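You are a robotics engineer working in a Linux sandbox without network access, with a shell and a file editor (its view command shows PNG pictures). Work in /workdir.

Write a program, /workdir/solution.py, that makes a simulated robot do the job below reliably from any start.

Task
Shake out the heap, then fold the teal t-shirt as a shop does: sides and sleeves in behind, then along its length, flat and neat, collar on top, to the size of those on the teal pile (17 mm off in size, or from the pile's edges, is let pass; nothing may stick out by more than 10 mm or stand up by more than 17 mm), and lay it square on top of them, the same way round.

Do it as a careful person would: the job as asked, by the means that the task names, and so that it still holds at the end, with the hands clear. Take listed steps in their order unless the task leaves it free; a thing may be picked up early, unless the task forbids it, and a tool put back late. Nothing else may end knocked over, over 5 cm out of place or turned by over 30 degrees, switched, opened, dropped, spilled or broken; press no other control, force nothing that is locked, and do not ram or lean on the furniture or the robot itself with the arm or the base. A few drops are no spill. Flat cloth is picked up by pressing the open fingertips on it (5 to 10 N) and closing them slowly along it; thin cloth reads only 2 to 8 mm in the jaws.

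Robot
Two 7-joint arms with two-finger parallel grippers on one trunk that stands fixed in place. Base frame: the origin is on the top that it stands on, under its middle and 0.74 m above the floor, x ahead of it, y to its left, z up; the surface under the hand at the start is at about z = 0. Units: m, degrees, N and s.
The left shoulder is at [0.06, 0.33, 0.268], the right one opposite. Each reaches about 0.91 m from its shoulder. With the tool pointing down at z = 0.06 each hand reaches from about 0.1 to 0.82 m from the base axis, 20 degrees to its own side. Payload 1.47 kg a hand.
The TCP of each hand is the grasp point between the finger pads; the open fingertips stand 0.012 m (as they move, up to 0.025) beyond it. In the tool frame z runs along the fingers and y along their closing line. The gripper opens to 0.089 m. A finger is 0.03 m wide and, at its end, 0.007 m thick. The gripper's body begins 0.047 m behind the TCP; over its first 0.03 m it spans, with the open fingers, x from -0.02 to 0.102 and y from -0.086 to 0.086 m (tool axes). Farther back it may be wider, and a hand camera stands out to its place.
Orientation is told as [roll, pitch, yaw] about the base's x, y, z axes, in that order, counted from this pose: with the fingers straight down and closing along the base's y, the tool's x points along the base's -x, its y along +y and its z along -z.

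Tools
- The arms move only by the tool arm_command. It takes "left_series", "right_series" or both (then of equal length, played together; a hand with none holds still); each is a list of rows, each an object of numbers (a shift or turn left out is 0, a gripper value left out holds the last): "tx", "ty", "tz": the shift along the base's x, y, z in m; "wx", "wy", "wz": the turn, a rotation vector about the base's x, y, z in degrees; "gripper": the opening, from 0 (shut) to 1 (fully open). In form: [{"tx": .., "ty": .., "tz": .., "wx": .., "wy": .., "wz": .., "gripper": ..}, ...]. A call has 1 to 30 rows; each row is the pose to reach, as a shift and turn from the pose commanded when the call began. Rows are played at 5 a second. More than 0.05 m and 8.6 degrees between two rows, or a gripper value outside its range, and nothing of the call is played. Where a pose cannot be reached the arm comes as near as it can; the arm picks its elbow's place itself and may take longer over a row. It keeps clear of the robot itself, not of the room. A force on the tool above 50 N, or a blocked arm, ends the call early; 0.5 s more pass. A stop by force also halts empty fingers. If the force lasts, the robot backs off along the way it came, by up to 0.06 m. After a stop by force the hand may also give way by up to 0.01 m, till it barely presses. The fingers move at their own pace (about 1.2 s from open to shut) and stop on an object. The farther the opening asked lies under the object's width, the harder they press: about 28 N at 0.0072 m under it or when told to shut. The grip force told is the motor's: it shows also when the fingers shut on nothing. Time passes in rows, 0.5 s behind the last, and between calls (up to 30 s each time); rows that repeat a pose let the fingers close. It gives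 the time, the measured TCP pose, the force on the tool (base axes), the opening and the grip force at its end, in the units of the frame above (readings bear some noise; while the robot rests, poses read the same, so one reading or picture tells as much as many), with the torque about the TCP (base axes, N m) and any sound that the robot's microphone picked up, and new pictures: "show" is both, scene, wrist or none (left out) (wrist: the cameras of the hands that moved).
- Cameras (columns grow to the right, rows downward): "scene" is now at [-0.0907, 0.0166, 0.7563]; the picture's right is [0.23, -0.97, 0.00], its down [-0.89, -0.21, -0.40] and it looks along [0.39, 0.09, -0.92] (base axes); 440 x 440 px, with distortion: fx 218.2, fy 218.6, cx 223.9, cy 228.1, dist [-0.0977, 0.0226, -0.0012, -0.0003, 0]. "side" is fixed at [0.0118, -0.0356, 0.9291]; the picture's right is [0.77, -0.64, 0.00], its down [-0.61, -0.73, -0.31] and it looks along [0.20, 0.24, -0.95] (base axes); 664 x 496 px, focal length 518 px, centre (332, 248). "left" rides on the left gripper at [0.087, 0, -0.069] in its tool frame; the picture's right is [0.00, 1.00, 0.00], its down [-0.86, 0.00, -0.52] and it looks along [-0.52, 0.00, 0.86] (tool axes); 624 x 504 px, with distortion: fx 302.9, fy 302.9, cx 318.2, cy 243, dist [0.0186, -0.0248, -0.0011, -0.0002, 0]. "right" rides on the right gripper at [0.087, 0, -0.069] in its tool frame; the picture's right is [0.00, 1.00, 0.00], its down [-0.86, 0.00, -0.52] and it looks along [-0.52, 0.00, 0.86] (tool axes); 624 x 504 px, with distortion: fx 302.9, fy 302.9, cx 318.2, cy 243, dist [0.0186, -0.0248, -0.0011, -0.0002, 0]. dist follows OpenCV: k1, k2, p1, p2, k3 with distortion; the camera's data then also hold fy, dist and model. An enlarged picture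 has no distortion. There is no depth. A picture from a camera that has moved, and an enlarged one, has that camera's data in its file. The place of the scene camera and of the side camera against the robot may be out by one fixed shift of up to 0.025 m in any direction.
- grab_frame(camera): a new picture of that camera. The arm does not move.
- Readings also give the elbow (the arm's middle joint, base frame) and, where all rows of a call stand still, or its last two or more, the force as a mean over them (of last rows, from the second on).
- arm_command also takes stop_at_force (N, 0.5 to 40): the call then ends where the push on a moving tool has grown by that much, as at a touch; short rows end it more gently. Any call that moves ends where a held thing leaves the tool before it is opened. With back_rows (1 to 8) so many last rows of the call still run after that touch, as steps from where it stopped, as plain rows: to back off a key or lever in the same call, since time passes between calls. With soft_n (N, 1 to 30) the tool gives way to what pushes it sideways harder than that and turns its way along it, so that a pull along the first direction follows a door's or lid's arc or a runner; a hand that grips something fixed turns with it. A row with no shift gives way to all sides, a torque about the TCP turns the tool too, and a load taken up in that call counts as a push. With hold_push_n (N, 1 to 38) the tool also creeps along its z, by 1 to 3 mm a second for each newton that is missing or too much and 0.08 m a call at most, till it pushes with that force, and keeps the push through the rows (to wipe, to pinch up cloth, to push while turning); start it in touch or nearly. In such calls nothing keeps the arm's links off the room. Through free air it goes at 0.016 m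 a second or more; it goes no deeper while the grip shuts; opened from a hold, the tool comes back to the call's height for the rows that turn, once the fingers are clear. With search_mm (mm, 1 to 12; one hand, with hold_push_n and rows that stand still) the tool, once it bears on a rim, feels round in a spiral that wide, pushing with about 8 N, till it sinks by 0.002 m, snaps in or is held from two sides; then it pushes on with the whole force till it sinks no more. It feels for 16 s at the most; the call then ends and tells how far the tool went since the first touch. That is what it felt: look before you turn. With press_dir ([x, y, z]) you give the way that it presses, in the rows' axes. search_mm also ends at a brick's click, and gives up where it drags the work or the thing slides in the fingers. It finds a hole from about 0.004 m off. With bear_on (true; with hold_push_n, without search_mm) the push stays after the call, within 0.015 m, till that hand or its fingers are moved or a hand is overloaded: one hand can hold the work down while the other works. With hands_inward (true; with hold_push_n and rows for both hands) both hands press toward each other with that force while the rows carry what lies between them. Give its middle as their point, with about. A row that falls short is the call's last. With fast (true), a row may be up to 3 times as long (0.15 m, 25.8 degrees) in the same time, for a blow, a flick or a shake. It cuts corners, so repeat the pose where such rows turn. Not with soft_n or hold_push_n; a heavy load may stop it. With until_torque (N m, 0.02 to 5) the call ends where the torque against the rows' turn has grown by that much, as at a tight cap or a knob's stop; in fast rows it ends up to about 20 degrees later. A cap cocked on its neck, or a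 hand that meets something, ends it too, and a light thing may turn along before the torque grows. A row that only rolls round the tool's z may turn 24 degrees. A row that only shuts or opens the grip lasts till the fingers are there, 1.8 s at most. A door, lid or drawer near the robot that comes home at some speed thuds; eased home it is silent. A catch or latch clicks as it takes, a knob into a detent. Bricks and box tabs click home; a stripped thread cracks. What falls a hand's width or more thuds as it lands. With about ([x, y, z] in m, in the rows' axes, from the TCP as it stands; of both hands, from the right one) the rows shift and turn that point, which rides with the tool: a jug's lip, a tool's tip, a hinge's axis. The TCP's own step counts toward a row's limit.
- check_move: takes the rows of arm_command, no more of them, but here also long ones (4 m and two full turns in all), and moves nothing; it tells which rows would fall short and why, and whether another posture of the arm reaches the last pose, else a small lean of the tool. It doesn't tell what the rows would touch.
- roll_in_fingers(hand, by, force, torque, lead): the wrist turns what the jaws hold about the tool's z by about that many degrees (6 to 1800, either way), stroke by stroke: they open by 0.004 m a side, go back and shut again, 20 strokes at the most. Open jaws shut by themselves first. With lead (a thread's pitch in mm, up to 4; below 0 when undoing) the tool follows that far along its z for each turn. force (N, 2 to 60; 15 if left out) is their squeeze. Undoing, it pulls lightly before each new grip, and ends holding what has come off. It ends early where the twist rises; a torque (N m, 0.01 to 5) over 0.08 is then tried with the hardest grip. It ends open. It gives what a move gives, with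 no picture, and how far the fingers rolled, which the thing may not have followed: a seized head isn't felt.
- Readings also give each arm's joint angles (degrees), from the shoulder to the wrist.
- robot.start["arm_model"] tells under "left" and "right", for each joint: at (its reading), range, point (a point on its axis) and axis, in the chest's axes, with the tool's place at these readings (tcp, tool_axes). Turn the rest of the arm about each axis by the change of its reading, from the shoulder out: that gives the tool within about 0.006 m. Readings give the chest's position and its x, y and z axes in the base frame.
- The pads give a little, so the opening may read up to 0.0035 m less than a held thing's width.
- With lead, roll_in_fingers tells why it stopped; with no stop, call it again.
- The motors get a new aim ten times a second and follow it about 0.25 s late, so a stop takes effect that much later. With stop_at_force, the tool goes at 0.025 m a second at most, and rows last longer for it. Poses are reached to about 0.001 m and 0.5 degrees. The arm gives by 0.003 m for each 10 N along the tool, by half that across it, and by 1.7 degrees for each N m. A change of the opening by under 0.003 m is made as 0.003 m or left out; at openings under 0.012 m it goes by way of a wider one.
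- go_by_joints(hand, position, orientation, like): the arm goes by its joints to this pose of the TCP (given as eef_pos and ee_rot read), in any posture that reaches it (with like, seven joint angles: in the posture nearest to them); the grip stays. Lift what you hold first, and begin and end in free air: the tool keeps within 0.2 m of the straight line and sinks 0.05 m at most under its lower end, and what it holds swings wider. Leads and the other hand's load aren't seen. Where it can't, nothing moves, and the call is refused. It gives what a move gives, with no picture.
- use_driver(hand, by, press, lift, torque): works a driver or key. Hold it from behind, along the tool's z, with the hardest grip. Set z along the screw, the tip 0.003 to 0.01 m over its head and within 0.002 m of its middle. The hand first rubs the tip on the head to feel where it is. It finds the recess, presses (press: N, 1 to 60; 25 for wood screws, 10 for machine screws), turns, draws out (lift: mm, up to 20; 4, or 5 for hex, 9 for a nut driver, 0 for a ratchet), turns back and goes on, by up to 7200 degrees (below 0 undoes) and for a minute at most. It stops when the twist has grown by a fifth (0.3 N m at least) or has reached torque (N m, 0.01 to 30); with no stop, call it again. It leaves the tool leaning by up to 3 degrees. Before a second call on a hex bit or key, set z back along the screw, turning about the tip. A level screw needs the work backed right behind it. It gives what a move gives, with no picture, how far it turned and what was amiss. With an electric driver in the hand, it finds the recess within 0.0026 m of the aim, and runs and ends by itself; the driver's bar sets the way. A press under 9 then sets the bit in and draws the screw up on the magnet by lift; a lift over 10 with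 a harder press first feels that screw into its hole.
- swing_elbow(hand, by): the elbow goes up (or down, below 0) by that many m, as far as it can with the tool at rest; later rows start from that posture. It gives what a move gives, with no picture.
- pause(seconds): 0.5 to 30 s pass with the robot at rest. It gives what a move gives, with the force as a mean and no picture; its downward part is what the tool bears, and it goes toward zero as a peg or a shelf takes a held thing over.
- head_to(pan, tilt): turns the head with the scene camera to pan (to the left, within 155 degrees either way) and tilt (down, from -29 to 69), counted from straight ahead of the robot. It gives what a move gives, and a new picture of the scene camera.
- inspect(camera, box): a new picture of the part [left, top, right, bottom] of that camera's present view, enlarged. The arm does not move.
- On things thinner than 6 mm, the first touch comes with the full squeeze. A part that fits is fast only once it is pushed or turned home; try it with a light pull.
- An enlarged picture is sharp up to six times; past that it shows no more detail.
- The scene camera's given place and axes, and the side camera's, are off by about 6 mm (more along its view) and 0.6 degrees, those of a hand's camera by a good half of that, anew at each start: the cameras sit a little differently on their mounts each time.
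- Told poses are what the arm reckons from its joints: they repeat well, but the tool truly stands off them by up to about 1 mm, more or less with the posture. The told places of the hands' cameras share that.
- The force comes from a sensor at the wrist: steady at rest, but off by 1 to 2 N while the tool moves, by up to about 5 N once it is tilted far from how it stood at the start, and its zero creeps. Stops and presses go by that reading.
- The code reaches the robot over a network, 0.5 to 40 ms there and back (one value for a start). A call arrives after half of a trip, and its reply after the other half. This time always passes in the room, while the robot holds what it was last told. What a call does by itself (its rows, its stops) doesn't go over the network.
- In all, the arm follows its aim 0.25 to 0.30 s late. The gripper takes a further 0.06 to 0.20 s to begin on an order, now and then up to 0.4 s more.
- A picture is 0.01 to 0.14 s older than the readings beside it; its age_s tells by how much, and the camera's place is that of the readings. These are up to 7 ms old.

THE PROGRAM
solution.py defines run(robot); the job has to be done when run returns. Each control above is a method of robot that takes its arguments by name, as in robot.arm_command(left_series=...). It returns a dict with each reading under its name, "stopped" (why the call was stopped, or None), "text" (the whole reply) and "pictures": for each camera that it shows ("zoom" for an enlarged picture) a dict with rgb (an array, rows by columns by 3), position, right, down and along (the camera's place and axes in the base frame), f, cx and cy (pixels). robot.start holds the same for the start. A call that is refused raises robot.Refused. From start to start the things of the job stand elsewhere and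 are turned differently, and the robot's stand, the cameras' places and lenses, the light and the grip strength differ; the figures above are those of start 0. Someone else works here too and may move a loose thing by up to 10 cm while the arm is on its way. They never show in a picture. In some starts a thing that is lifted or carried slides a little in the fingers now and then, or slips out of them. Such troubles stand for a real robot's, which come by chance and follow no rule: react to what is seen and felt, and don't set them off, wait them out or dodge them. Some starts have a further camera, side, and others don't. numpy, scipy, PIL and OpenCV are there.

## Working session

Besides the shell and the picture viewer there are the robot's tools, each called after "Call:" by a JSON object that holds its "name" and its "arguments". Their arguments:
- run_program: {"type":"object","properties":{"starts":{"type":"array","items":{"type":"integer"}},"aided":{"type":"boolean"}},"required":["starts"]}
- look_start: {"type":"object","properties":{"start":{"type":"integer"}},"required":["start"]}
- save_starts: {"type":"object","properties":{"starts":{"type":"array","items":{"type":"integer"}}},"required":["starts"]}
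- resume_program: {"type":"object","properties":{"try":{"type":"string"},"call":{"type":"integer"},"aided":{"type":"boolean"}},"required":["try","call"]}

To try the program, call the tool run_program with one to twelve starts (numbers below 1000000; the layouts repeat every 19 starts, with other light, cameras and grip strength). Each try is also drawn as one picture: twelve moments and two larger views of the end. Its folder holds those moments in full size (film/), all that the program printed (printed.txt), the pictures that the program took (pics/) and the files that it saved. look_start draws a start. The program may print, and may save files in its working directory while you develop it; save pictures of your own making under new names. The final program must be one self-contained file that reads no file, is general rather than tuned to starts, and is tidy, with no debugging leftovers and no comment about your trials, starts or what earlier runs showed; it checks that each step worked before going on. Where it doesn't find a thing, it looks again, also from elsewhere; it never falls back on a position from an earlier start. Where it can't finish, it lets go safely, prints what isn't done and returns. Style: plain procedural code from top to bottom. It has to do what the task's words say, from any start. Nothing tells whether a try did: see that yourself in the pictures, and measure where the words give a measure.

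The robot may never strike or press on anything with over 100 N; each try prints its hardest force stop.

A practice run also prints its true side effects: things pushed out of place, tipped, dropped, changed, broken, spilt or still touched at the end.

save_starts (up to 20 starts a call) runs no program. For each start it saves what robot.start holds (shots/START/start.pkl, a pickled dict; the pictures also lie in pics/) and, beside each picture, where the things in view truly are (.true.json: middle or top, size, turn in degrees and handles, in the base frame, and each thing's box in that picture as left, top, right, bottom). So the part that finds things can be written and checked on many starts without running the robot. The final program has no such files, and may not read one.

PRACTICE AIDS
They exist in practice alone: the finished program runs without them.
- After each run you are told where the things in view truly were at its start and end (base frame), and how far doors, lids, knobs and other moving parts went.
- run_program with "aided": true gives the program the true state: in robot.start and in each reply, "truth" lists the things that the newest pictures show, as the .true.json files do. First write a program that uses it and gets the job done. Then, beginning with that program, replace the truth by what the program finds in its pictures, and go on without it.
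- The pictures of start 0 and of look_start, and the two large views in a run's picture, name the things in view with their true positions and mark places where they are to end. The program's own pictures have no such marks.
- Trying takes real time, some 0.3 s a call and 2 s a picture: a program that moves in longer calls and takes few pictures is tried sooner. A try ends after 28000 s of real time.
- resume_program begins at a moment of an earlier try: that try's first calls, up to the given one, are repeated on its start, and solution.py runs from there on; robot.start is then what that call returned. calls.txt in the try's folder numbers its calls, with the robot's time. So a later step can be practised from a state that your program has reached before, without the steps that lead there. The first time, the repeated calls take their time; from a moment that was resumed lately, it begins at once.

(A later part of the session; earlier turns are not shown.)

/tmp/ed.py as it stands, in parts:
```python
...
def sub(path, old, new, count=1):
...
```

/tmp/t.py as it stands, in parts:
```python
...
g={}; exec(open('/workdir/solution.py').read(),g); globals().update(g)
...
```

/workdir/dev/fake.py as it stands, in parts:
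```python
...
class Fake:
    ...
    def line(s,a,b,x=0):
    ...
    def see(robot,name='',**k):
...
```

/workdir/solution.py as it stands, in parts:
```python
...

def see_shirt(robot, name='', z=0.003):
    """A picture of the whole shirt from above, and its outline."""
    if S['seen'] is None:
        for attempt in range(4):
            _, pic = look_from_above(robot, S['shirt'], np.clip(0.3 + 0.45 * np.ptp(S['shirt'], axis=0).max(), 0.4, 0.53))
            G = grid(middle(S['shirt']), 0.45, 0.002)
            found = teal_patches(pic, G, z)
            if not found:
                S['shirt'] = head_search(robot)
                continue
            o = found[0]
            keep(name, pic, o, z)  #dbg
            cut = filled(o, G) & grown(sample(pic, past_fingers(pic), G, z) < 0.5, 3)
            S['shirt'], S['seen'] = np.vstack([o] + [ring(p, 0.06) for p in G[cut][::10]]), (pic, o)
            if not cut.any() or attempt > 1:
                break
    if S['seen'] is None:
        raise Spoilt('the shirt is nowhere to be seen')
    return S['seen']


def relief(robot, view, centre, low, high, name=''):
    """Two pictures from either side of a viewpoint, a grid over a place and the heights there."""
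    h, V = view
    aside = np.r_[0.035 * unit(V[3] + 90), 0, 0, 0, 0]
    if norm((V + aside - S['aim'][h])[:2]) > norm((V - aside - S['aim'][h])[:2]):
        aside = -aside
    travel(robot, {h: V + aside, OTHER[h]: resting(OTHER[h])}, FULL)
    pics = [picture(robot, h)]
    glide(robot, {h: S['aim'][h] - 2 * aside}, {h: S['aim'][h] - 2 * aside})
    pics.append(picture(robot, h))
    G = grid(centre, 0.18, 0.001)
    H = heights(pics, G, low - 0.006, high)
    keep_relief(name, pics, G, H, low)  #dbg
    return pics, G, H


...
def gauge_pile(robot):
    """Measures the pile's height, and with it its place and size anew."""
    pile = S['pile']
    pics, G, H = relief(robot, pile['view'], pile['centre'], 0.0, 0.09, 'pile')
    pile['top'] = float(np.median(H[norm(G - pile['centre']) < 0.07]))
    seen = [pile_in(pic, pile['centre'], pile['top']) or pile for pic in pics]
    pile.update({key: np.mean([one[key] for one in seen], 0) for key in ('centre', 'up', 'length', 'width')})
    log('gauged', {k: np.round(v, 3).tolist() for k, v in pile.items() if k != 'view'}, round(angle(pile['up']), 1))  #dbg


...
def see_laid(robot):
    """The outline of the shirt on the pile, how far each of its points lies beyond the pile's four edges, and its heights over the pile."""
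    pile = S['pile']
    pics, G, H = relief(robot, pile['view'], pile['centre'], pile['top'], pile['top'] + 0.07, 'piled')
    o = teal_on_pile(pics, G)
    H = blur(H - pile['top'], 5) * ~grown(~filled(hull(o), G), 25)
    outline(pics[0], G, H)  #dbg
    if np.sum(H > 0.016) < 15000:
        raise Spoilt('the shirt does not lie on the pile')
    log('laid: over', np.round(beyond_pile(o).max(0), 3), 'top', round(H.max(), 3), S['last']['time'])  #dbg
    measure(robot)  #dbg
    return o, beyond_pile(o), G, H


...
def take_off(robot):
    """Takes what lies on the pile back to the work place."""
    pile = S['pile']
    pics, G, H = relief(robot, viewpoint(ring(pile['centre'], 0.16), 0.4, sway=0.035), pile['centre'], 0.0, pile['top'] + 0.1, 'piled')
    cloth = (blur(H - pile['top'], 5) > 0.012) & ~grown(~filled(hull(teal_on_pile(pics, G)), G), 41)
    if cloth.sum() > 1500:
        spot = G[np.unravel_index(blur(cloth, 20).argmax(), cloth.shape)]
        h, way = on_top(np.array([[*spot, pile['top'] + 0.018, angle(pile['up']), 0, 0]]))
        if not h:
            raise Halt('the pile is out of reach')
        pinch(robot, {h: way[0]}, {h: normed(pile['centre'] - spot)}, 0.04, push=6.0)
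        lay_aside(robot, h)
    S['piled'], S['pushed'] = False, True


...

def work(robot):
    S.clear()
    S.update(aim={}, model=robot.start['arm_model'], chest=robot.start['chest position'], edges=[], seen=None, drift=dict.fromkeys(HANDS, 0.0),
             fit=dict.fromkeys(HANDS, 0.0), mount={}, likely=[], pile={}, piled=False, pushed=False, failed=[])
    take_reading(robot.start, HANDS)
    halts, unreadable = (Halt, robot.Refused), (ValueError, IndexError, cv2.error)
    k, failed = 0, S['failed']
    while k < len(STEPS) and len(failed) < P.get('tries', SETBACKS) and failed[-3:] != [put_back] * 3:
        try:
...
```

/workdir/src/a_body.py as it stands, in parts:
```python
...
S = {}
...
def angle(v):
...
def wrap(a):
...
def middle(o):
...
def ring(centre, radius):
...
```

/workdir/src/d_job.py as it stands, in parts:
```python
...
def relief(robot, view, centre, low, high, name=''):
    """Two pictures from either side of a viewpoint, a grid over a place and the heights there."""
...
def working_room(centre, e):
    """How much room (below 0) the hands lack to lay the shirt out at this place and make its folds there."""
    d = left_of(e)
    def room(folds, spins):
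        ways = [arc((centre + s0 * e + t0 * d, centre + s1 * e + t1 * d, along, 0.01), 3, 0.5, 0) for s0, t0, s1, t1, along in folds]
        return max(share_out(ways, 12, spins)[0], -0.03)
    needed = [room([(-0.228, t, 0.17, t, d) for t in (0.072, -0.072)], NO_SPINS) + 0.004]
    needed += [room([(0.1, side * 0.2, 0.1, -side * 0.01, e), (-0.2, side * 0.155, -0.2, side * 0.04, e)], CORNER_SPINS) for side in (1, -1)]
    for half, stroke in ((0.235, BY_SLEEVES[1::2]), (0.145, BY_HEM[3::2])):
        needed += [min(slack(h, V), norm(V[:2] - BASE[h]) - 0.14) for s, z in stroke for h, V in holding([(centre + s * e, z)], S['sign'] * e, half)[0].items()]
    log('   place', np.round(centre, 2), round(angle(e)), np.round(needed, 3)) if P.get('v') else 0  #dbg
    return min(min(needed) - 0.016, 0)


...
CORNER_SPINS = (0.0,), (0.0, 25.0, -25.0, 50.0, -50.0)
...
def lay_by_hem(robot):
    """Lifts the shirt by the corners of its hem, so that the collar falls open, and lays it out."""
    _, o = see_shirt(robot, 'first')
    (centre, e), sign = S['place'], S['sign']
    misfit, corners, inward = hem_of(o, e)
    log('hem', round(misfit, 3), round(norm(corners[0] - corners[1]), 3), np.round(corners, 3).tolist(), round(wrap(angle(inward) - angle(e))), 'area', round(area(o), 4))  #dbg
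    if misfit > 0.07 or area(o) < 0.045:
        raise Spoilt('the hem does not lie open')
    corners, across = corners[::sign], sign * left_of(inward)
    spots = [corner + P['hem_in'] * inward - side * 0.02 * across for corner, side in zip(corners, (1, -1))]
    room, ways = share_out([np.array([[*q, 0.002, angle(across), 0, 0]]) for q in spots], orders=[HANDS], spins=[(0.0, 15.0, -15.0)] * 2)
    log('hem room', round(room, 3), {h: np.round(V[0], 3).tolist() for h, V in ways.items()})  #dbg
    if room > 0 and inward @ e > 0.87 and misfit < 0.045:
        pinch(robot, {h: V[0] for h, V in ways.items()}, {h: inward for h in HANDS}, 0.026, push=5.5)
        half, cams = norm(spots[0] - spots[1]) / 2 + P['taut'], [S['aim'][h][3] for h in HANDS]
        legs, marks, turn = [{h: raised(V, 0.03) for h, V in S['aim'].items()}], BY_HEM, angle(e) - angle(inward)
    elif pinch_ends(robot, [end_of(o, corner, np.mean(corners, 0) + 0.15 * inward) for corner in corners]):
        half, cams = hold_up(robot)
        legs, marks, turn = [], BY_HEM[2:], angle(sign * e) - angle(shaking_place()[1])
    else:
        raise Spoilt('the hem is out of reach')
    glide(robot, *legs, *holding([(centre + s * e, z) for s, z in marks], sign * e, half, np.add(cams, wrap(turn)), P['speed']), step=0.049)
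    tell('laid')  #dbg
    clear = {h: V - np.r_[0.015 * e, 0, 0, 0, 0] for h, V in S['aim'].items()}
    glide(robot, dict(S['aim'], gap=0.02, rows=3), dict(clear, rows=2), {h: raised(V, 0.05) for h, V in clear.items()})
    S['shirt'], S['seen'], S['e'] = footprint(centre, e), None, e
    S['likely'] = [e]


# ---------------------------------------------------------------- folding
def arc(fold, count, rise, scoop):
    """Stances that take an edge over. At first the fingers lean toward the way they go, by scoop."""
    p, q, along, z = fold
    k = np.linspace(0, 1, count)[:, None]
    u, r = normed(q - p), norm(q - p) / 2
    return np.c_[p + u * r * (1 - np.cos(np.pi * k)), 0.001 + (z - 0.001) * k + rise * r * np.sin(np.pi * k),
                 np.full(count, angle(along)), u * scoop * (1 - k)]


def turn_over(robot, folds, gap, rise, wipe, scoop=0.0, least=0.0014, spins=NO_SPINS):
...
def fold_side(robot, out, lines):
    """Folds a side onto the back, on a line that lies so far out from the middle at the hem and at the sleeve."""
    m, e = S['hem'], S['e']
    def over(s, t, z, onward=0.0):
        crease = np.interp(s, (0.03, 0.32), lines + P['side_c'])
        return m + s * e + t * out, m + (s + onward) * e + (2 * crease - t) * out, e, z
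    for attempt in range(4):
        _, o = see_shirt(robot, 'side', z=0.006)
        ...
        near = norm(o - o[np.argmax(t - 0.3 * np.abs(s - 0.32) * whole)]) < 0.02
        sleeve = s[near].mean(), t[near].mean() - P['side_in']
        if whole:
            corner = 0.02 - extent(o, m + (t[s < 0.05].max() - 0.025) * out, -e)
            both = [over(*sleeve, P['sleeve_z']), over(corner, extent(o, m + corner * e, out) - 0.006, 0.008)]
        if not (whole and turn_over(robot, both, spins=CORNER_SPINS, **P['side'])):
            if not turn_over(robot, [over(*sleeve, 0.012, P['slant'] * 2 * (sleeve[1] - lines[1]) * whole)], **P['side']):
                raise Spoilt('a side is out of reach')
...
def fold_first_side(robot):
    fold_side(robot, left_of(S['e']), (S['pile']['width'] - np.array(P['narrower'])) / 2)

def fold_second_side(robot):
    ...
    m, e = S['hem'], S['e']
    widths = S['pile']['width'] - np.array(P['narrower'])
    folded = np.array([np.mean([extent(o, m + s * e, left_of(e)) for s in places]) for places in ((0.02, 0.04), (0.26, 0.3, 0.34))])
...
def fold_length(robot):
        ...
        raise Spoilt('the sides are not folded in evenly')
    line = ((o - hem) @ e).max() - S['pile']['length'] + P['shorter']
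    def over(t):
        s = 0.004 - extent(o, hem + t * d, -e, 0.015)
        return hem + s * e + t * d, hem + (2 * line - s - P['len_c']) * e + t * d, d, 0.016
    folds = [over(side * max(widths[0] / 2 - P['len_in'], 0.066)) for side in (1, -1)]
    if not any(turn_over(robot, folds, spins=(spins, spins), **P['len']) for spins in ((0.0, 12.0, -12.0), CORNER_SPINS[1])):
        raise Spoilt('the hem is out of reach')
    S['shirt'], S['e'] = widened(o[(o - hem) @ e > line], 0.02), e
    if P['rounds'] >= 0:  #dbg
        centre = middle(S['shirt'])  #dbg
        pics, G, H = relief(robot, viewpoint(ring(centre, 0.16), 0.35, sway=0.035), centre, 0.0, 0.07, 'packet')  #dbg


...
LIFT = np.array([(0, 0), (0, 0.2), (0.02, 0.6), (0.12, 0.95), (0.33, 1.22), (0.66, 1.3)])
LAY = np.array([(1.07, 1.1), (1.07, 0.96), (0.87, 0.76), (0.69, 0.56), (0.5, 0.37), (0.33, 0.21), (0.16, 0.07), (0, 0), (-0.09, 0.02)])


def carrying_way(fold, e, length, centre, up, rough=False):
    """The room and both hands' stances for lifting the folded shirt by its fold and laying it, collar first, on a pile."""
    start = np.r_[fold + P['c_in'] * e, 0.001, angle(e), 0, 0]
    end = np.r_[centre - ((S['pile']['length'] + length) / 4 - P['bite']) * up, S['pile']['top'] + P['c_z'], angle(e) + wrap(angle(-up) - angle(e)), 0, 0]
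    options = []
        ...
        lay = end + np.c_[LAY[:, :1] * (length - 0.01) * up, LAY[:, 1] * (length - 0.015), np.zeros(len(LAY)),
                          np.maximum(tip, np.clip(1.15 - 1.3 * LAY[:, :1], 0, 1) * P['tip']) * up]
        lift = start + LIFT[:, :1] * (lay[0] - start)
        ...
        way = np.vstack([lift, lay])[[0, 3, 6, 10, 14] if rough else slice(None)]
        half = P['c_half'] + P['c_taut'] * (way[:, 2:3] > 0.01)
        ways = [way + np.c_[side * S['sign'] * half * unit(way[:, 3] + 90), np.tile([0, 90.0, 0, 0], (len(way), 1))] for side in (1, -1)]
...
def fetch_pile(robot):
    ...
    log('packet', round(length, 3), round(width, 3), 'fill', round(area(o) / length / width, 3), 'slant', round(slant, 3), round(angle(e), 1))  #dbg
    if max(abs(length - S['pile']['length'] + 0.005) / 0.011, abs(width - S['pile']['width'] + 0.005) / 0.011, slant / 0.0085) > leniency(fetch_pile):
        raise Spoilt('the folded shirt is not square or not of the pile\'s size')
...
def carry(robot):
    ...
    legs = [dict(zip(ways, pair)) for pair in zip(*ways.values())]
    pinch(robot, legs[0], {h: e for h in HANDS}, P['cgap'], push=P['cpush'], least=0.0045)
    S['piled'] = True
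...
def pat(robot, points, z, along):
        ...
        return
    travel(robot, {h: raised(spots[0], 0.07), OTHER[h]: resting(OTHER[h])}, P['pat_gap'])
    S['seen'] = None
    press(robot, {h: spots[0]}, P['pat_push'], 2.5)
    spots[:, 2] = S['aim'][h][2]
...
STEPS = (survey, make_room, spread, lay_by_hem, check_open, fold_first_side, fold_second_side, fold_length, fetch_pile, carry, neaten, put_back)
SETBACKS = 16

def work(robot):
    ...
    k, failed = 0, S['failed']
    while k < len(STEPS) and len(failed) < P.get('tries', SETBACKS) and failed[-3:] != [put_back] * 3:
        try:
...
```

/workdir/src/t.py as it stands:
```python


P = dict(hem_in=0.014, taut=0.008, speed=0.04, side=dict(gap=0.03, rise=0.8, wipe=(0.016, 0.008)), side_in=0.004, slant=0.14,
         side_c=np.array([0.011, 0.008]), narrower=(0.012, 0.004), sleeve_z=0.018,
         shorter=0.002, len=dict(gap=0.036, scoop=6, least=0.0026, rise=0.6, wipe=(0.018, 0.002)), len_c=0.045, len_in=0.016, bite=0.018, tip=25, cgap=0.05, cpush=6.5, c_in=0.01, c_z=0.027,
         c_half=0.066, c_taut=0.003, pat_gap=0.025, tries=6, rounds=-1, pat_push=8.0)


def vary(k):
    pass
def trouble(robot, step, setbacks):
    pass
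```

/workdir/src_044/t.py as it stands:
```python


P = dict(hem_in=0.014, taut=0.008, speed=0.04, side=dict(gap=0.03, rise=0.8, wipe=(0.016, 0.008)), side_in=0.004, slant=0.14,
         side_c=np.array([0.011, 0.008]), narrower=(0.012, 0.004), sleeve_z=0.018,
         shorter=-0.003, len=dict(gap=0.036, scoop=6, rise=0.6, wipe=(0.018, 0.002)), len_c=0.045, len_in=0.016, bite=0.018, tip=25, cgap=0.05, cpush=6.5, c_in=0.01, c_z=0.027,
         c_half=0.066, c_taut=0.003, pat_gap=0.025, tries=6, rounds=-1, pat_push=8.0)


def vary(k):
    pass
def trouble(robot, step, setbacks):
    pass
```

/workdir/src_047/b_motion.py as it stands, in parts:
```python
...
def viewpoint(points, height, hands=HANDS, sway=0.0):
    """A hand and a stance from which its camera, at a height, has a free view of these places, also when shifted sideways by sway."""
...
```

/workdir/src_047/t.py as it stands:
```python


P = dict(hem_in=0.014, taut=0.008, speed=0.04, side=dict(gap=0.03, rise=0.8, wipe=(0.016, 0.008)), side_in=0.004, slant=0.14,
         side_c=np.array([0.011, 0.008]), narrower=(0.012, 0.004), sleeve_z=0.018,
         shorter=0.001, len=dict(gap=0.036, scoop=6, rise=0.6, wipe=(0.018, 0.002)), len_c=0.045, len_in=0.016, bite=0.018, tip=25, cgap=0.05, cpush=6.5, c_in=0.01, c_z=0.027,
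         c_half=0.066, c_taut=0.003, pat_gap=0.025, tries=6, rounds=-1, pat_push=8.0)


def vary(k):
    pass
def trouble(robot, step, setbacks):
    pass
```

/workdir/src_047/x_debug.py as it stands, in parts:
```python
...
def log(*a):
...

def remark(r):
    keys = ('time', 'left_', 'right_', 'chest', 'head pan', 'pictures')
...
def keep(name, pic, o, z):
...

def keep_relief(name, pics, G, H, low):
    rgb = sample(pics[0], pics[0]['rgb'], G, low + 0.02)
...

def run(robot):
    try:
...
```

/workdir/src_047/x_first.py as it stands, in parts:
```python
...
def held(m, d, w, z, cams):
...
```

```bash
cd /workdir && for r in 044 045 046 047; do for d in runs/${r}_*; do [ -f $d/log.txt ] && echo "$(basename $d) $(grep '^gauged' $d/log.txt | head -1 | sed 's/.*length/length/' | cut -c1-40) | $(grep '^packet' $d/log.txt | tr '\n' ' ' | cut -c1-110) | $(grep '^laid:' $d/log.txt | tail -1 | cut -c1-60) | $(grep '^short' $d/log.txt | tail -1)"; done; done 2>/dev/null | cut -c1-260
```

```text
044_start127 length': 0.233, 'width': 0.188, 'top': 0 | packet 0.231 0.173 fill 0.93 -179.2  | laid: over [ 0.005  0.005 -0.002  0.009] top 0.035 322.2 | short [-0.002 -0.002  0.005 -0.006]
044_start129 length': 0.23, 'width': 0.189, 'top': 0. | packet 0.226 0.195 fill 0.894 -175.8  | laid: over [0.007 0.008 0.007 0.002] top 0.036 357.5 | short [-0.004 -0.004 -0.003  0.002]
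044_start131 length': 0.231, 'width': 0.186, 'top': 0 | packet 0.233 0.177 fill 0.915 -178.3  | laid: over [ 0.009 -0.006  0.006  0.014] top 0.036 379.0 | short [-0.007  0.008 -0.004 -0.01 ]
044_start132 length': 0.227, 'width': 0.187, 'top': 0 |  |  | 
044_start133 length': 0.232, 'width': 0.182, 'top': 0 | packet 0.226 0.177 fill 0.921 179.6  | laid: over [ 0.006 -0.002  0.007  0.003] top 0.039 283.0 | short [-0.002  0.006 -0.003  0.001]
044_start134 length': 0.228, 'width': 0.185, 'top': 0 | packet 0.228 0.182 fill 0.923 -10.9  | laid: over [ 0.003  0.007  0.002 -0.002] top 0.037 229.5 | short [ 0.001 -0.003  0.002  0.006]
044_start135 length': 0.229, 'width': 0.185, 'top': 0 | packet 0.225 0.185 fill 0.918 7.3  | laid: over [0.003 0.011 0.007 0.004] top 0.045 269.8 | 
044_start137 length': 0.229, 'width': 0.185, 'top': 0 | packet 0.238 0.182 fill 0.916 -19.5  | laid: over [0.003 0.004 0.009 0.014] top 0.038 261.9 | short [ 0.001  0.001 -0.004 -0.01 ]
044_start138 length': 0.236, 'width': 0.19, 'top': 0. | packet 0.239 0.175 fill 0.908 -174.7  | laid: over [ 0.009  0.008 -0.002  0.004] top 0.039 411.0 | short [-0.008 -0.006  0.004 -0.002]
044_start139 length': 0.231, 'width': 0.187, 'top': 0 | packet 0.23 0.187 fill 0.894 -177.3  | laid: over [ 0.005  0.006 -0.002  0.009] top 0.04 325.9 | short [-0.001 -0.002  0.007 -0.005]
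044_start140 length': 0.23, 'width': 0.187, 'top': 0. | packet 0.227 0.184 fill 0.92 -8.4  | laid: over [ 0.007 -0.003  0.007 -0.   ] top 0.038 222.3 | short [-0.004  0.006 -0.003  0.004]
044_start141 length': 0.23, 'width': 0.186, 'top': 0. | packet 0.228 0.187 fill 0.901 -17.7  | laid: over [0.003 0.003 0.007 0.005] top 0.038 260.0 | short [ 0.001  0.001 -0.003 -0.   ]
045_start115  |  |  | 
045_start116  |  |  | 
045_start118  |  |  | 
045_start127  |  |  | 
045_start129  |  |  | 
045_start132  |  |  | 
045_start134  |  |  | 
045_start135  |  |  | 
045_start137  |  |  | 
045_start139  |  |  | 
045_start141  |  |  | 
045_start97  |  |  | 
047_start142 length': 0.229, 'width': 0.186, 'top': 0 | packet 0.223 0.183 fill 0.903 -176.7  | laid: over [ 0.006 -0.001 -0.001  0.003] top 0.037 320.6 | short [-0.004  0.004  0.003 -0.   ]
047_start144 length': 0.227, 'width': 0.189, 'top': 0 | packet 0.222 0.193 fill 0.898 -178.9  | laid: over [0.004 0.003 0.003 0.008] top 0.039 277.2 | short [ 0.     0.001  0.002 -0.003]
047_start148 length': 0.231, 'width': 0.187, 'top': 0 | packet 0.225 0.182 fill 0.905 178.8  | laid: over [ 0.005 -0.001 -0.     0.007] top 0.036 288.4 | short [-0.     0.005  0.005 -0.002]
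047_start149 length': 0.235, 'width': 0.188, 'top': 0 | packet 0.225 0.179 fill 0.93 -177.8  | laid: over [ 0.007 -0.001  0.001  0.004] top 0.037 340.0 | short [-0.003  0.005  0.003  0.   ]
047_start151 length': 0.227, 'width': 0.188, 'top': 0 | packet 0.22 0.192 fill 0.91 -179.2 packet 0.215 0.185 fill 0.926 -178.2  | laid: over [-0.006  0.001  0.004  0.002] top 0.038 844.7 | short [0.011 0.003 0.001 0.003]
047_start153 length': 0.228, 'width': 0.184, 'top': 0 | packet 0.222 0.182 fill 0.916 -9.5  | laid: over [-0.002  0.001  0.001  0.003] top 0.038 225.8 | short [0.006 0.003 0.002 0.001]
047_start154 length': 0.227, 'width': 0.184, 'top': 0 | packet 0.22 0.191 fill 0.907 -6.7  | laid: over [0.006 0.004 0.004 0.003] top 0.04 266.2 | short [-0.002  0.    -0.     0.001]
047_start155 length': 0.229, 'width': 0.189, 'top': 0 | packet 0.222 0.177 fill 0.911 -176.5  | laid: over [0.006 0.002 0.005 0.008] top 0.038 336.6 | short [-0.002  0.003 -0.    -0.003]
047_start156 length': 0.228, 'width': 0.185, 'top': 0 | packet 0.224 0.2 fill 0.887 -10.7 packet 0.224 0.197 fill 0.879 0.4  | laid: over [0.007 0.007 0.008 0.001] top 0.039 647.3 | short [-0.003 -0.002 -0.004  0.003]
047_start157 length': 0.227, 'width': 0.189, 'top': 0 | packet 0.226 0.186 fill 0.886 -175.2  | laid: over [ 0.005  0.006  0.008 -0.001] top 0.037 300.0 | short [-0.001 -0.002 -0.004  0.005]
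047_start159 length': 0.228, 'width': 0.185, 'top': 0 | packet 0.233 0.189 fill 0.918 -7.7  | laid: over [ 0.003 -0.001  0.007  0.011] top 0.035 326.1 | short [ 0.     0.005 -0.003 -0.007]
047_start160 length': 0.229, 'width': 0.186, 'top': 0 | packet 0.229 0.19 fill 0.886 -19.6  | laid: over [0.008 0.004 0.006 0.002] top 0.038 324.0 | short [-0.004 -0.    -0.002  0.002]
```

```bash
cd /workdir && cp -r src src_047b && cat /tmp/ed.py && python3 - <<'EOF'
exec(open('/tmp/ed.py').read())
sub(D, "abs(width - S['pile']['width'] + 0.005) / 0.011", "abs(width - S['pile']['width'] + 0.002) / 0.012")
sub(D, "corner + P['hem_in'] * inward", "corner + 0.014 * inward")
sub(D, "/ 2 + P['taut'],", "/ 2 + 0.008,")
sub(D, "np.add(cams, wrap(turn)), P['speed'])", "np.add(cams, wrap(turn)))")
sub(D, "# ---------------------------------------------------------------- folding\n", """# ---------------------------------------------------------------- folding
SIDE_FOLD = dict(gap=0.03, rise=0.8, wipe=(0.016, 0.008))
LENGTH_FOLD = dict(gap=0.036, rise=0.6, wipe=(0.018, 0.002), scoop=6, least=0.0026)
# At the hem and at the sleeve: half the cloth that the bend of a side fold takes up, and by how much the folded shirt is made narrower than the pile.
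SIDE_BEND = np.array([0.011, 0.008])
NARROWER = np.array([0.012, 0.004])
LENGTH_BEND = 0.045       # cloth that the bend of the fold across the shirt takes up


""")
sub(D, "lines + P['side_c']", "lines + SIDE_BEND")
sub(D, "t[near].mean() - P['side_in']", "t[near].mean() - 0.004")
sub(D, "over(*sleeve, P['sleeve_z'])", "over(*sleeve, 0.018)")
sub(D, "spins=CORNER_SPINS, **P['side']", "spins=CORNER_SPINS, **SIDE_FOLD")
sub(D, "P['slant'] * 2 * (sleeve[1] - lines[1]) * whole)], **P['side'])", "0.28 * (sleeve[1] - lines[1]) * whole)], **SIDE_FOLD)")
sub(D, "(S['pile']['width'] - np.array(P['narrower'])) / 2", "(S['pile']['width'] - NARROWER) / 2")
sub(D, "widths = S['pile']['width'] - np.array(P['narrower'])", "widths = S['pile']['width'] - NARROWER")
sub(D, "+ P['shorter']", "+ 0.002")
sub(D, "- s - P['len_c'])", "- s - LENGTH_BEND)")
sub(D, "widths[0] / 2 - P['len_in']", "widths[0] / 2 - 0.016")
sub(D, "**P['len'])", "**LENGTH_FOLD)")
sub(D, """    if P['rounds'] >= 0:  #dbg
        centre = middle(S['shirt'])  #dbg
        pics, G, H = relief(robot, viewpoint(ring(centre, 0.16), 0.35, sway=0.035), centre, 0.0, 0.07, 'packet')  #dbg
""", "")
sub(D, "fold + P['c_in'] * e", "fold + 0.01 * e")
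sub(D, "/ 4 - P['bite']) * up, S['pile']['top'] + P['c_z']", "/ 4 - BITE) * up, S['pile']['top'] + 0.027")
sub(D, "* P['tip']) * up]", "* 25) * up]")
sub(D, "half = P['c_half'] + P['c_taut'] * (way[:, 2:3] > 0.01)", "half = 0.066 + 0.003 * (way[:, 2:3] > 0.01)")
sub(D, "(0, 0), (-0.09, 0.02)])\n", "(0, 0), (-0.09, 0.02)])\nBITE = 0.018       # how far in from the fold the fingers hold it\n")
sub(D, "P['cgap'], push=P['cpush']", "0.05, push=6.5")
sub(D, "P['pat_gap']", "0.025")
sub(D, "P['pat_push']", "8.0")
sub(D, "    log('   place', np.round(centre, 2), round(angle(e)), np.round(needed, 3)) if P.get('v') else 0  #dbg\n", "")
sub(D, "P.get('tries', SETBACKS)", "SETBACKS")
EOF
grep -n "P\[\|P\.get" src/d_job.py src/x_debug.py src/b_motion.py src/c_see.py | grep -v "P\[\.\.\.\|P\[k" ; sed -n 70,140p dev/fake.py
```

```text
import re
def sub(path, old, new, count=1):
    s=open(path).read()
    assert s.count(old)>=1, (path, old[:60])
    assert count!=1 or s.count(old)==1, ('many', old[:60])
    open(path,'w').write(s.replace(old,new))
def between(path, start, end, new):
    s=open(path).read()
    i=s.index(start); j=s.index(end,i) if end else len(s)
    open(path,'w').write(s[:i]+new+s[j:])
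A,B,C,D='src/a_body.py','src/b_motion.py','src/c_see.py','src/d_job.py'
        s.r=dict(s.r); q=np.array(s.r[hand+'_joint angles']); q[2]*=0.25
        for _ in range(30): q[[0,1,3,4,5,6]]+=s.g['joint_step'](hand,q,*s.pose(hand),[0,1,3,4,5,6])
        s.r[hand+'_joint angles']=list(q); s.t+=1.2; return s.rep()
    def grab_frame(s,camera):
        g=s.g; p,R=s.pose(camera); A=g['CAMERA_AXES']@R.T; eye=p+R@g['CAMERA']
        v,u=np.indices((504,624)); ray=((u-318)/303)[...,None]*A[0]+((v-243)/303)[...,None]*A[1]+A[2]
        def at(z): return eye[:2]+ray[...,:2]*((z-eye[2])/np.minimum(ray[...,2],-1e-3))[...,None]
        def look(im,z): M=((at(z)-O)/CELL).astype('f4'); return cv2.remap(im.astype('f4'),M[...,0],M[...,1],cv2.INTER_LINEAR)
        tex=np.where(s.mask[...,None],[50,95,110],[160,125,85]).astype('u1')
        for a,b in s.lines: cv2.line(tex,*[tuple(map(int,np.round((x-O)/CELL))) for x in(a,b)],(35,70,80),1)
        rgb=look(tex*NOISE[...,None],0.003)
        up=g['unit'](s.pile['yaw']+90); Q=at(.036)-s.pile['centre'][:2]; a,b=Q@up,Q@g['left_of'](up)
        pile=cv2.remap(PILE,(166-b*1050).astype('f4'),(158-a*1020).astype('f4'),cv2.INTER_LINEAR)
        rgb=np.where(((abs(a)<.11)&(abs(b)<.09))[...,None],pile,rgb)
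        return dict(pictures={camera:dict(rgb=rgb.clip(0,255).astype('u1'),position=eye,right=A[0],down=A[1],along=A[2],f=303.,cx=318.,cy=243.)})
    def head_to(s,**k): return dict(s.rep(),pictures=s.start['pictures'])
def main(k,sign):
    os.makedirs('/tmp/fk%d'%k,exist_ok=True); os.chdir('/tmp/fk%d'%k); os.system('rm -f *')
    g={}; exec(compile(open('/workdir/solution.py').read(),'/workdir/solution.py','exec'),g); F=Fake(k,g); old=dict(g)
    g['vary']=lambda k:(old['vary'](k),g['P'].update(v=int(os.environ.get('V',0))))
    faces=[sign>0]; g['leniency']=lambda step:3
    g['note_mount']=lambda h,pic:g['S']['mount'].update({h:np.zeros(3)})
    g['front_shows']=lambda *a:faces.pop(0) if faces else sign<0
    g['table_edges']=lambda *a:[(g['unit'](a),o,w) for a,o,w in(((0,.72,'back'),(180,.08,False),(-90,.46,'end')) if F.tee['centre'][0]<.3 else((45,1.05,'end'),(135,float(os.environ.get('W',.41)),'back'),(-135,.35,False),(-45,.4,False)))]
    def lay(robot):
        old['spread'](robot); e=g['S']['e']; c=sum(V[:2] for V in F.held.values())/2; F.shirt(c-.28*e,e,True); F.lines=[]
    def see(robot,name='',**k):
        if name=='turned': F.line(*[V[:2] for V in F.held.values()],0.01)
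        return old['see_shirt'](robot,name,**k)
    def drag(robot,h,way):
        F.pile=dict(centre=g['S']['plan'][0],yaw=g['S']['plan'][1]-93); old['push_pile'](robot,h,way)
    def hem(robot):
        old['lay_by_hem'](robot); e=g['S']['e']; F.shirt(sum(V[:2] for V in F.held.values())/2-.02*e,e,False)
    def turn(robot,folds,**k):
        ok=old['turn_over'](robot,folds,**k)
        if ok and F.lines: F.shirt(F.m,F.e,False)
        elif ok: F.fold(*folds[0][:2])
        return ok
    def look(robot,points,height,hands=g['HANDS'],sway=0.0):
        if len(hands)==1:
            (V,)=F.held.values(); c=g['middle'](points); F.line(V[:2],V[:2]+(c-V[:2])*1.08)
        return old['look_from_above'](robot,points,height,hands,sway)
    def carry(robot):
        F.ontop=True; old['carry'](robot); F.mask[:]=False
    laid=[(.012,.03),(0,.045),(0,.03)]
    def see_laid(robot):
        pile=g['S']['pile']; _,G,H=g['relief'](robot,pile['view'],pile['centre'],.04,.06,'piled'); d,top=laid.pop(0)
        rim=g['through'](np.array([(1,1),(1,-1),(-1,-1),(-1,1),(1,1)])*[.1145+d,.0945+d],.002); o=pile['centre']+rim[:,:1]*pile['up']+rim[:,1:]*g['left_of'](pile['up'])
        return o,(o-pile['centre'])@g['unit'](g['angle'](pile['up'])+g['EDGES']).T-[.1145,.0945,.0945,.1145],G,(top+.001*np.random.rand(*H.shape))*(g['off_pile'](G)<-.015)
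    g.update(see_laid=see_laid,lay_by_hem=hem,spread=lay,see_shirt=see,push_pile=drag,turn_over=turn,look_from_above=look,carry=carry)
    for n in('lay_by_hem','spread','carry'): g[n].__name__=n
    g['STEPS']=tuple(g[f.__name__] for f in g['STEPS'])
    t=time.process_time(); g['run'](F); print(open('log.txt').read(),'calls',F.calls,'cpu',time.process_time()-t)
if __name__=='__main__': main(int(sys.argv[1]),int(sys.argv[2]))
```

```bash
cd /workdir && python3 - <<'EOF'
exec(open('/tmp/ed.py').read())
import re
s=open(D).read()
s=s.replace("def see_shirt(robot, name='', z=0.003):","def see_shirt(robot, z=0.003):")
s=re.sub(r"see_shirt\(robot, '\w+'", "see_shirt(robot", s)
s=s.replace("keep(name, pic, o, z)  #dbg","keep(caller(), pic, o, z)  #dbg")
s=s.replace("def relief(robot, view, centre, low, high, name=''):","def relief(robot, view, centre, low, high):")
s=s.replace("keep_relief(name, pics, G, H, low)","keep_relief(caller(), pics, G, H, low)")
s=s.replace("0.0, 0.09, 'pile')","0.0, 0.09)").replace("pile['top'] + 0.07, 'piled')","pile['top'] + 0.07)").replace("pile['top'] + 0.1, 'piled')","pile['top'] + 0.1)")
open(D,'w').write(s)
sub('src/x_debug.py',"def remark(r):","""def caller():
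    import sys
    n = sys._getframe(2).f_code.co_name
    return dict(take_heap='heap', change_hands='turned', lay_by_hem='first', check_open='open', fold_side='side', fold_second_side='side', fold_length='strip',
                fetch_pile='packet', gauge_pile='pile', see_laid='piled', take_off='piled').get(n, n)


def remark(r):""")
open('src/t.py','w').write('''

def vary(k):
    pass
def trouble(robot, step, setbacks):
    pass
''')
sub('dev/fake.py',"    g['vary']=lambda k:(old['vary'](k),g['P'].update(v=int(os.environ.get('V',0))))\n","")
sub('dev/fake.py',"""    def see(robot,name='',**k):
        if name=='turned': F.line(*[V[:2] for V in F.held.values()],0.01)
        return old['see_shirt'](robot,name,**k)""","""    def see(robot,**k):
        if sys._getframe(1).f_code.co_name=='change_hands': F.line(*[V[:2] for V in F.held.values()],0.01)
        return old['see_shirt'](robot,**k)""")
sub('dev/fake.py',".04,.06,'piled')",".04,.06)")
EOF
cat > mkfinal.py <<'EOF'
import re
s=''.join(open('src/%s.py'%n).read() for n in ('a_body','b_motion','c_see','d_job'))
s=''.join(l for l in s.splitlines(True) if not l.rstrip().endswith('#dbg'))
s=s.replace('def work(robot):','def run(robot):')
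open('solution.py','w').write(s)
open('final.py','w').write(s)
import ast
t=ast.parse(s)
names={n.id for n in ast.walk(t) if isinstance(n,ast.Name) and isinstance(n.ctx,ast.Load)}
defs=[n.name for n in t.body if isinstance(n,(ast.FunctionDef,ast.ClassDef))]+[x.id for n in t.body if isinstance(n,ast.Assign) for tt in n.targets for x in ast.walk(tt) if isinstance(x,ast.Name)]
print('unused top level:',[d for d in defs if d not in names])
import builtins
allstore={n.id for n in ast.walk(t) if isinstance(n,ast.Name) and isinstance(n.ctx,ast.Store)}|{a.arg for n in ast.walk(t) if isinstance(n,ast.arguments) for a in n.args+n.kwonlyargs+[x for x in(n.vararg,n.kwarg) if x]}|{n.name for n in ast.walk(t) if isinstance(n,(ast.FunctionDef,ast.ClassDef,ast.ExceptHandler))}
print('undefined:',[n for n in names if n not in allstore and not hasattr(builtins,n)])
for f in t.body:
    if isinstance(f,ast.FunctionDef):
        st={n.id for n in ast.walk(f) if isinstance(n,ast.Name) and isinstance(n.ctx,ast.Store)}|{a.arg for a in f.args.args}
        ld={n.id for n in ast.walk(f) if isinstance(n,ast.Name) and isinstance(n.ctx,ast.Load)}
        if st-ld-{'_'}: print('unused in',f.name,st-ld-{'_'})
print(len(s.splitlines()),'lines; longest',max(map(len,s.splitlines())), sum(len(l)>150 for l in s.splitlines()))
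EOF
python3 mkfinal.py; sh mk.sh; python3 dev/fake.py 0 -1 | cut -c1-170 | grep -v 'press\|pinched\|fine\|edge' | tail -50
```

```text
unused top level: ['run']
undefined: ['cv2', 'Rot', 'itertools', 'np']
unused in fold_side {'attempt'}
1897 lines; longest 162 10
over t 122.6 | r [0.29, -0.015, 0.042] F0.0 gap 0.0035 q[45, 6, 8, 145, -1, 28, 54] | l [0.588, 0.027, 0.032] F0.0 gap 0.0035 q[24, 40, 6, 92, -6, 47, 34]
      elbow right 126.2 [0.021 0.031 0.041] [0.028 0.02  0.015] [ 28. -19. -12.]
      elbow right 129.2 [0.    0.006 0.014] [0.049 0.044 0.042] [ 15. -19.   0.]
side [0.079 0.086] [0.013 0.012 0.011 0.01  0.008 0.007 0.007] other [0.092 0.092 0.091]
== fold_length 130.3
strip widths [0.184 0.184 0.186 0.184 0.184 0.184] middles [-0.    -0.001 -0.001 -0.001 -0.001 -0.001] length 0.428 all 0.187 0.0
turn over: room 0.025 {'right': ([0.604, -0.076, 0.001, -77.534, -8.158, 9.715], [0.237, -0.064, 0.018, -77.534, 0.0, 0.0]), 'left': ([0.604, 0.076, 0.001, 78.466, -6.0, 
over t 140.9 | r [0.255, -0.064, 0.041] F0.0 gap 0.0035 q[42, -3, 11, 157, 1, 25, 130] | l [0.255, 0.071, 0.041] F0.0 gap 0.0035 q[27, -4, 26, 158, 4, 25, 128]
== fetch_pile 142.8
      elbow right 144.1 [0.005 0.013 0.022] [0.025 0.017 0.011] [ 40. -20.  -3.]
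      elbow right 147.1 [0.    0.007 0.016] [0.03  0.022 0.017] [ 36. -20.   0.]
      elbow right 148.0 [0.016 0.024 0.033] [0.017 0.013 0.01 ] [ 34. -23.  -8.]
      elbow right 151.0 [0.    0.008 0.016] [0.031 0.028 0.026] [ 26. -23.   0.]
      elbow right 152.1 [0.025 0.035 0.045] [0.021 0.017 0.013] [ 24. -24. -11.]
      elbow right 155.1 [0.    0.009 0.017] [0.046 0.043 0.04 ] [ 11. -24.   0.]
packet 0.246 0.185 fill 0.941 slant 0.001 -179.5
      elbow left 159.7 [0.11  0.118 0.125] [0.225 0.224 0.222] [ -3. -35. -33.]
      elbow left 162.7 [0.    0.004 0.009] [0.151 0.145 0.14 ] [-44. -28.   0.]
pile {'centre': [0.12, 0.517], 'up': [0.988, -0.156], 'length': 0.23, 'width': 0.178} -9.0
push left room 0.014 risk 0.0456  [0.445 0.217] -45 fingers [-0.084  0.057] [-45.   8.] 164.6
      elbow left 177.5 [0.1   0.114] [0.16  0.153] [ -4. -38.  26.]
      elbow left 180.5 [0.    0.011] [0.194 0.197] [ 29. -33.   0.]
pile {'centre': [0.445, 0.217], 'up': [0.69, -0.724], 'length': 0.231, 'width': 0.186} -46.4
relief pile median 0.036 p95 0.036 p99.5 0.036
gauged {'centre': [0.445, 0.216], 'up': [0.689, -0.725], 'length': 0.231, 'width': 0.186, 'top': 0.036} -46.4
== carry 183.4
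carry 0.009 {'left': ([0.416, 0.064, 0.001, 90.466, 0.203, -24.999], [0.411, 0.353, 0.068, 43.57, -0.883, -35.344]), 'right': ([0.417, -0.068, 0.001, 90.466, 0.0, 0.0], [
down t 196.1 | l [0.42, 0.339, 0.092] F0.0 gap 0.005 q[13, 3, -32, 141, 41, 58, -5] | r [0.323, 0.245, 0.088] F0.0 gap 0.005 q[72, 51, 1, 63, -23, 78, 37]
== neaten 198.4
      elbow right 201.5 [0.024 0.041 0.06 ] [0.032 0.015 0.004] [ 32. -15. -19.]
      elbow right 204.5 [0.    0.007 0.019] [0.056 0.049 0.045] [ 12. -14.   0.]
relief piled median -0.004 p95 -0.004 p99.5 -0.004
tuck left 0.012 [0.597, 0.212]
tuck left 0.012 [0.524, 0.288]
tuck left 0.012 [0.297, 0.218]
      elbow left 224.6 [0.107 0.116] [0.169 0.164] [  1. -45.  23.]
      elbow left 227.6 [0.    0.007] [0.181 0.185] [ 31. -41.   0.]
relief piled median -0.004 p95 -0.004 p99.5 -0.004
relief piled median -0.004 p95 -0.004 p99.5 -0.004
short [0.003 0.003 0.003 0.003]
== put_back 257.3
astray 0.447 [ 0.325 -0.301] -37
push left room 0.013 risk 0.0126 via [0.475 0.246] -61 fingers [-0.028 -0.093] [90. 11.] 257.3
pile {'centre': [0.474, 0.247], 'up': [0.434, -0.901], 'length': 0.215, 'width': 0.174} -64.3
astray 0.453 [ 0.355 -0.27 ] -55
push left room 0.023 risk 0.0028  [0.12  0.517] -9 fingers [0.116 0.   ] [-180.   15.] 273.1
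pile {'centre': [0.124, 0.526], 'up': [0.98, -0.198], 'length': 0.214, 'width': 0.166} -11.4
astray 0.01 [0.004 0.008] -2
end t 291.4 | l [0.377, 0.513, 0.225] F0.0 gap 0.089 q[-10, -24, -17, 141, -9, 57, 7] | r [0.425, -0.349, 0.225] F0.0 gap 0.089 q[5, -23, -7, 141, -3, 57, 3]
 calls 135 cpu 23.607731884
```

```bash
cd /workdir && python3 dev/fake.py 1 1 | cut -c1-150 | grep '==\|!!\|Error\|ROOM\|calls\|Trace' | tail -30; grep -c '#dbg' solution.py
```

```text
== survey 0.0
== make_room 11.7
== spread 11.7
      ROOM [ 0.025  0.029 -0.003] 20.9 ['work', 'lay', 'spread', 'hold_up', 'glide']
== lay_by_hem 65.8
== check_open 84.7
== fold_first_side 87.2
== fold_second_side 102.5
== fold_length 122.6
== fetch_pile 133.3
== carry 140.1
== neaten 155.3
== put_back 223.9
 calls 107 cpu 11.060210471000001
58
```

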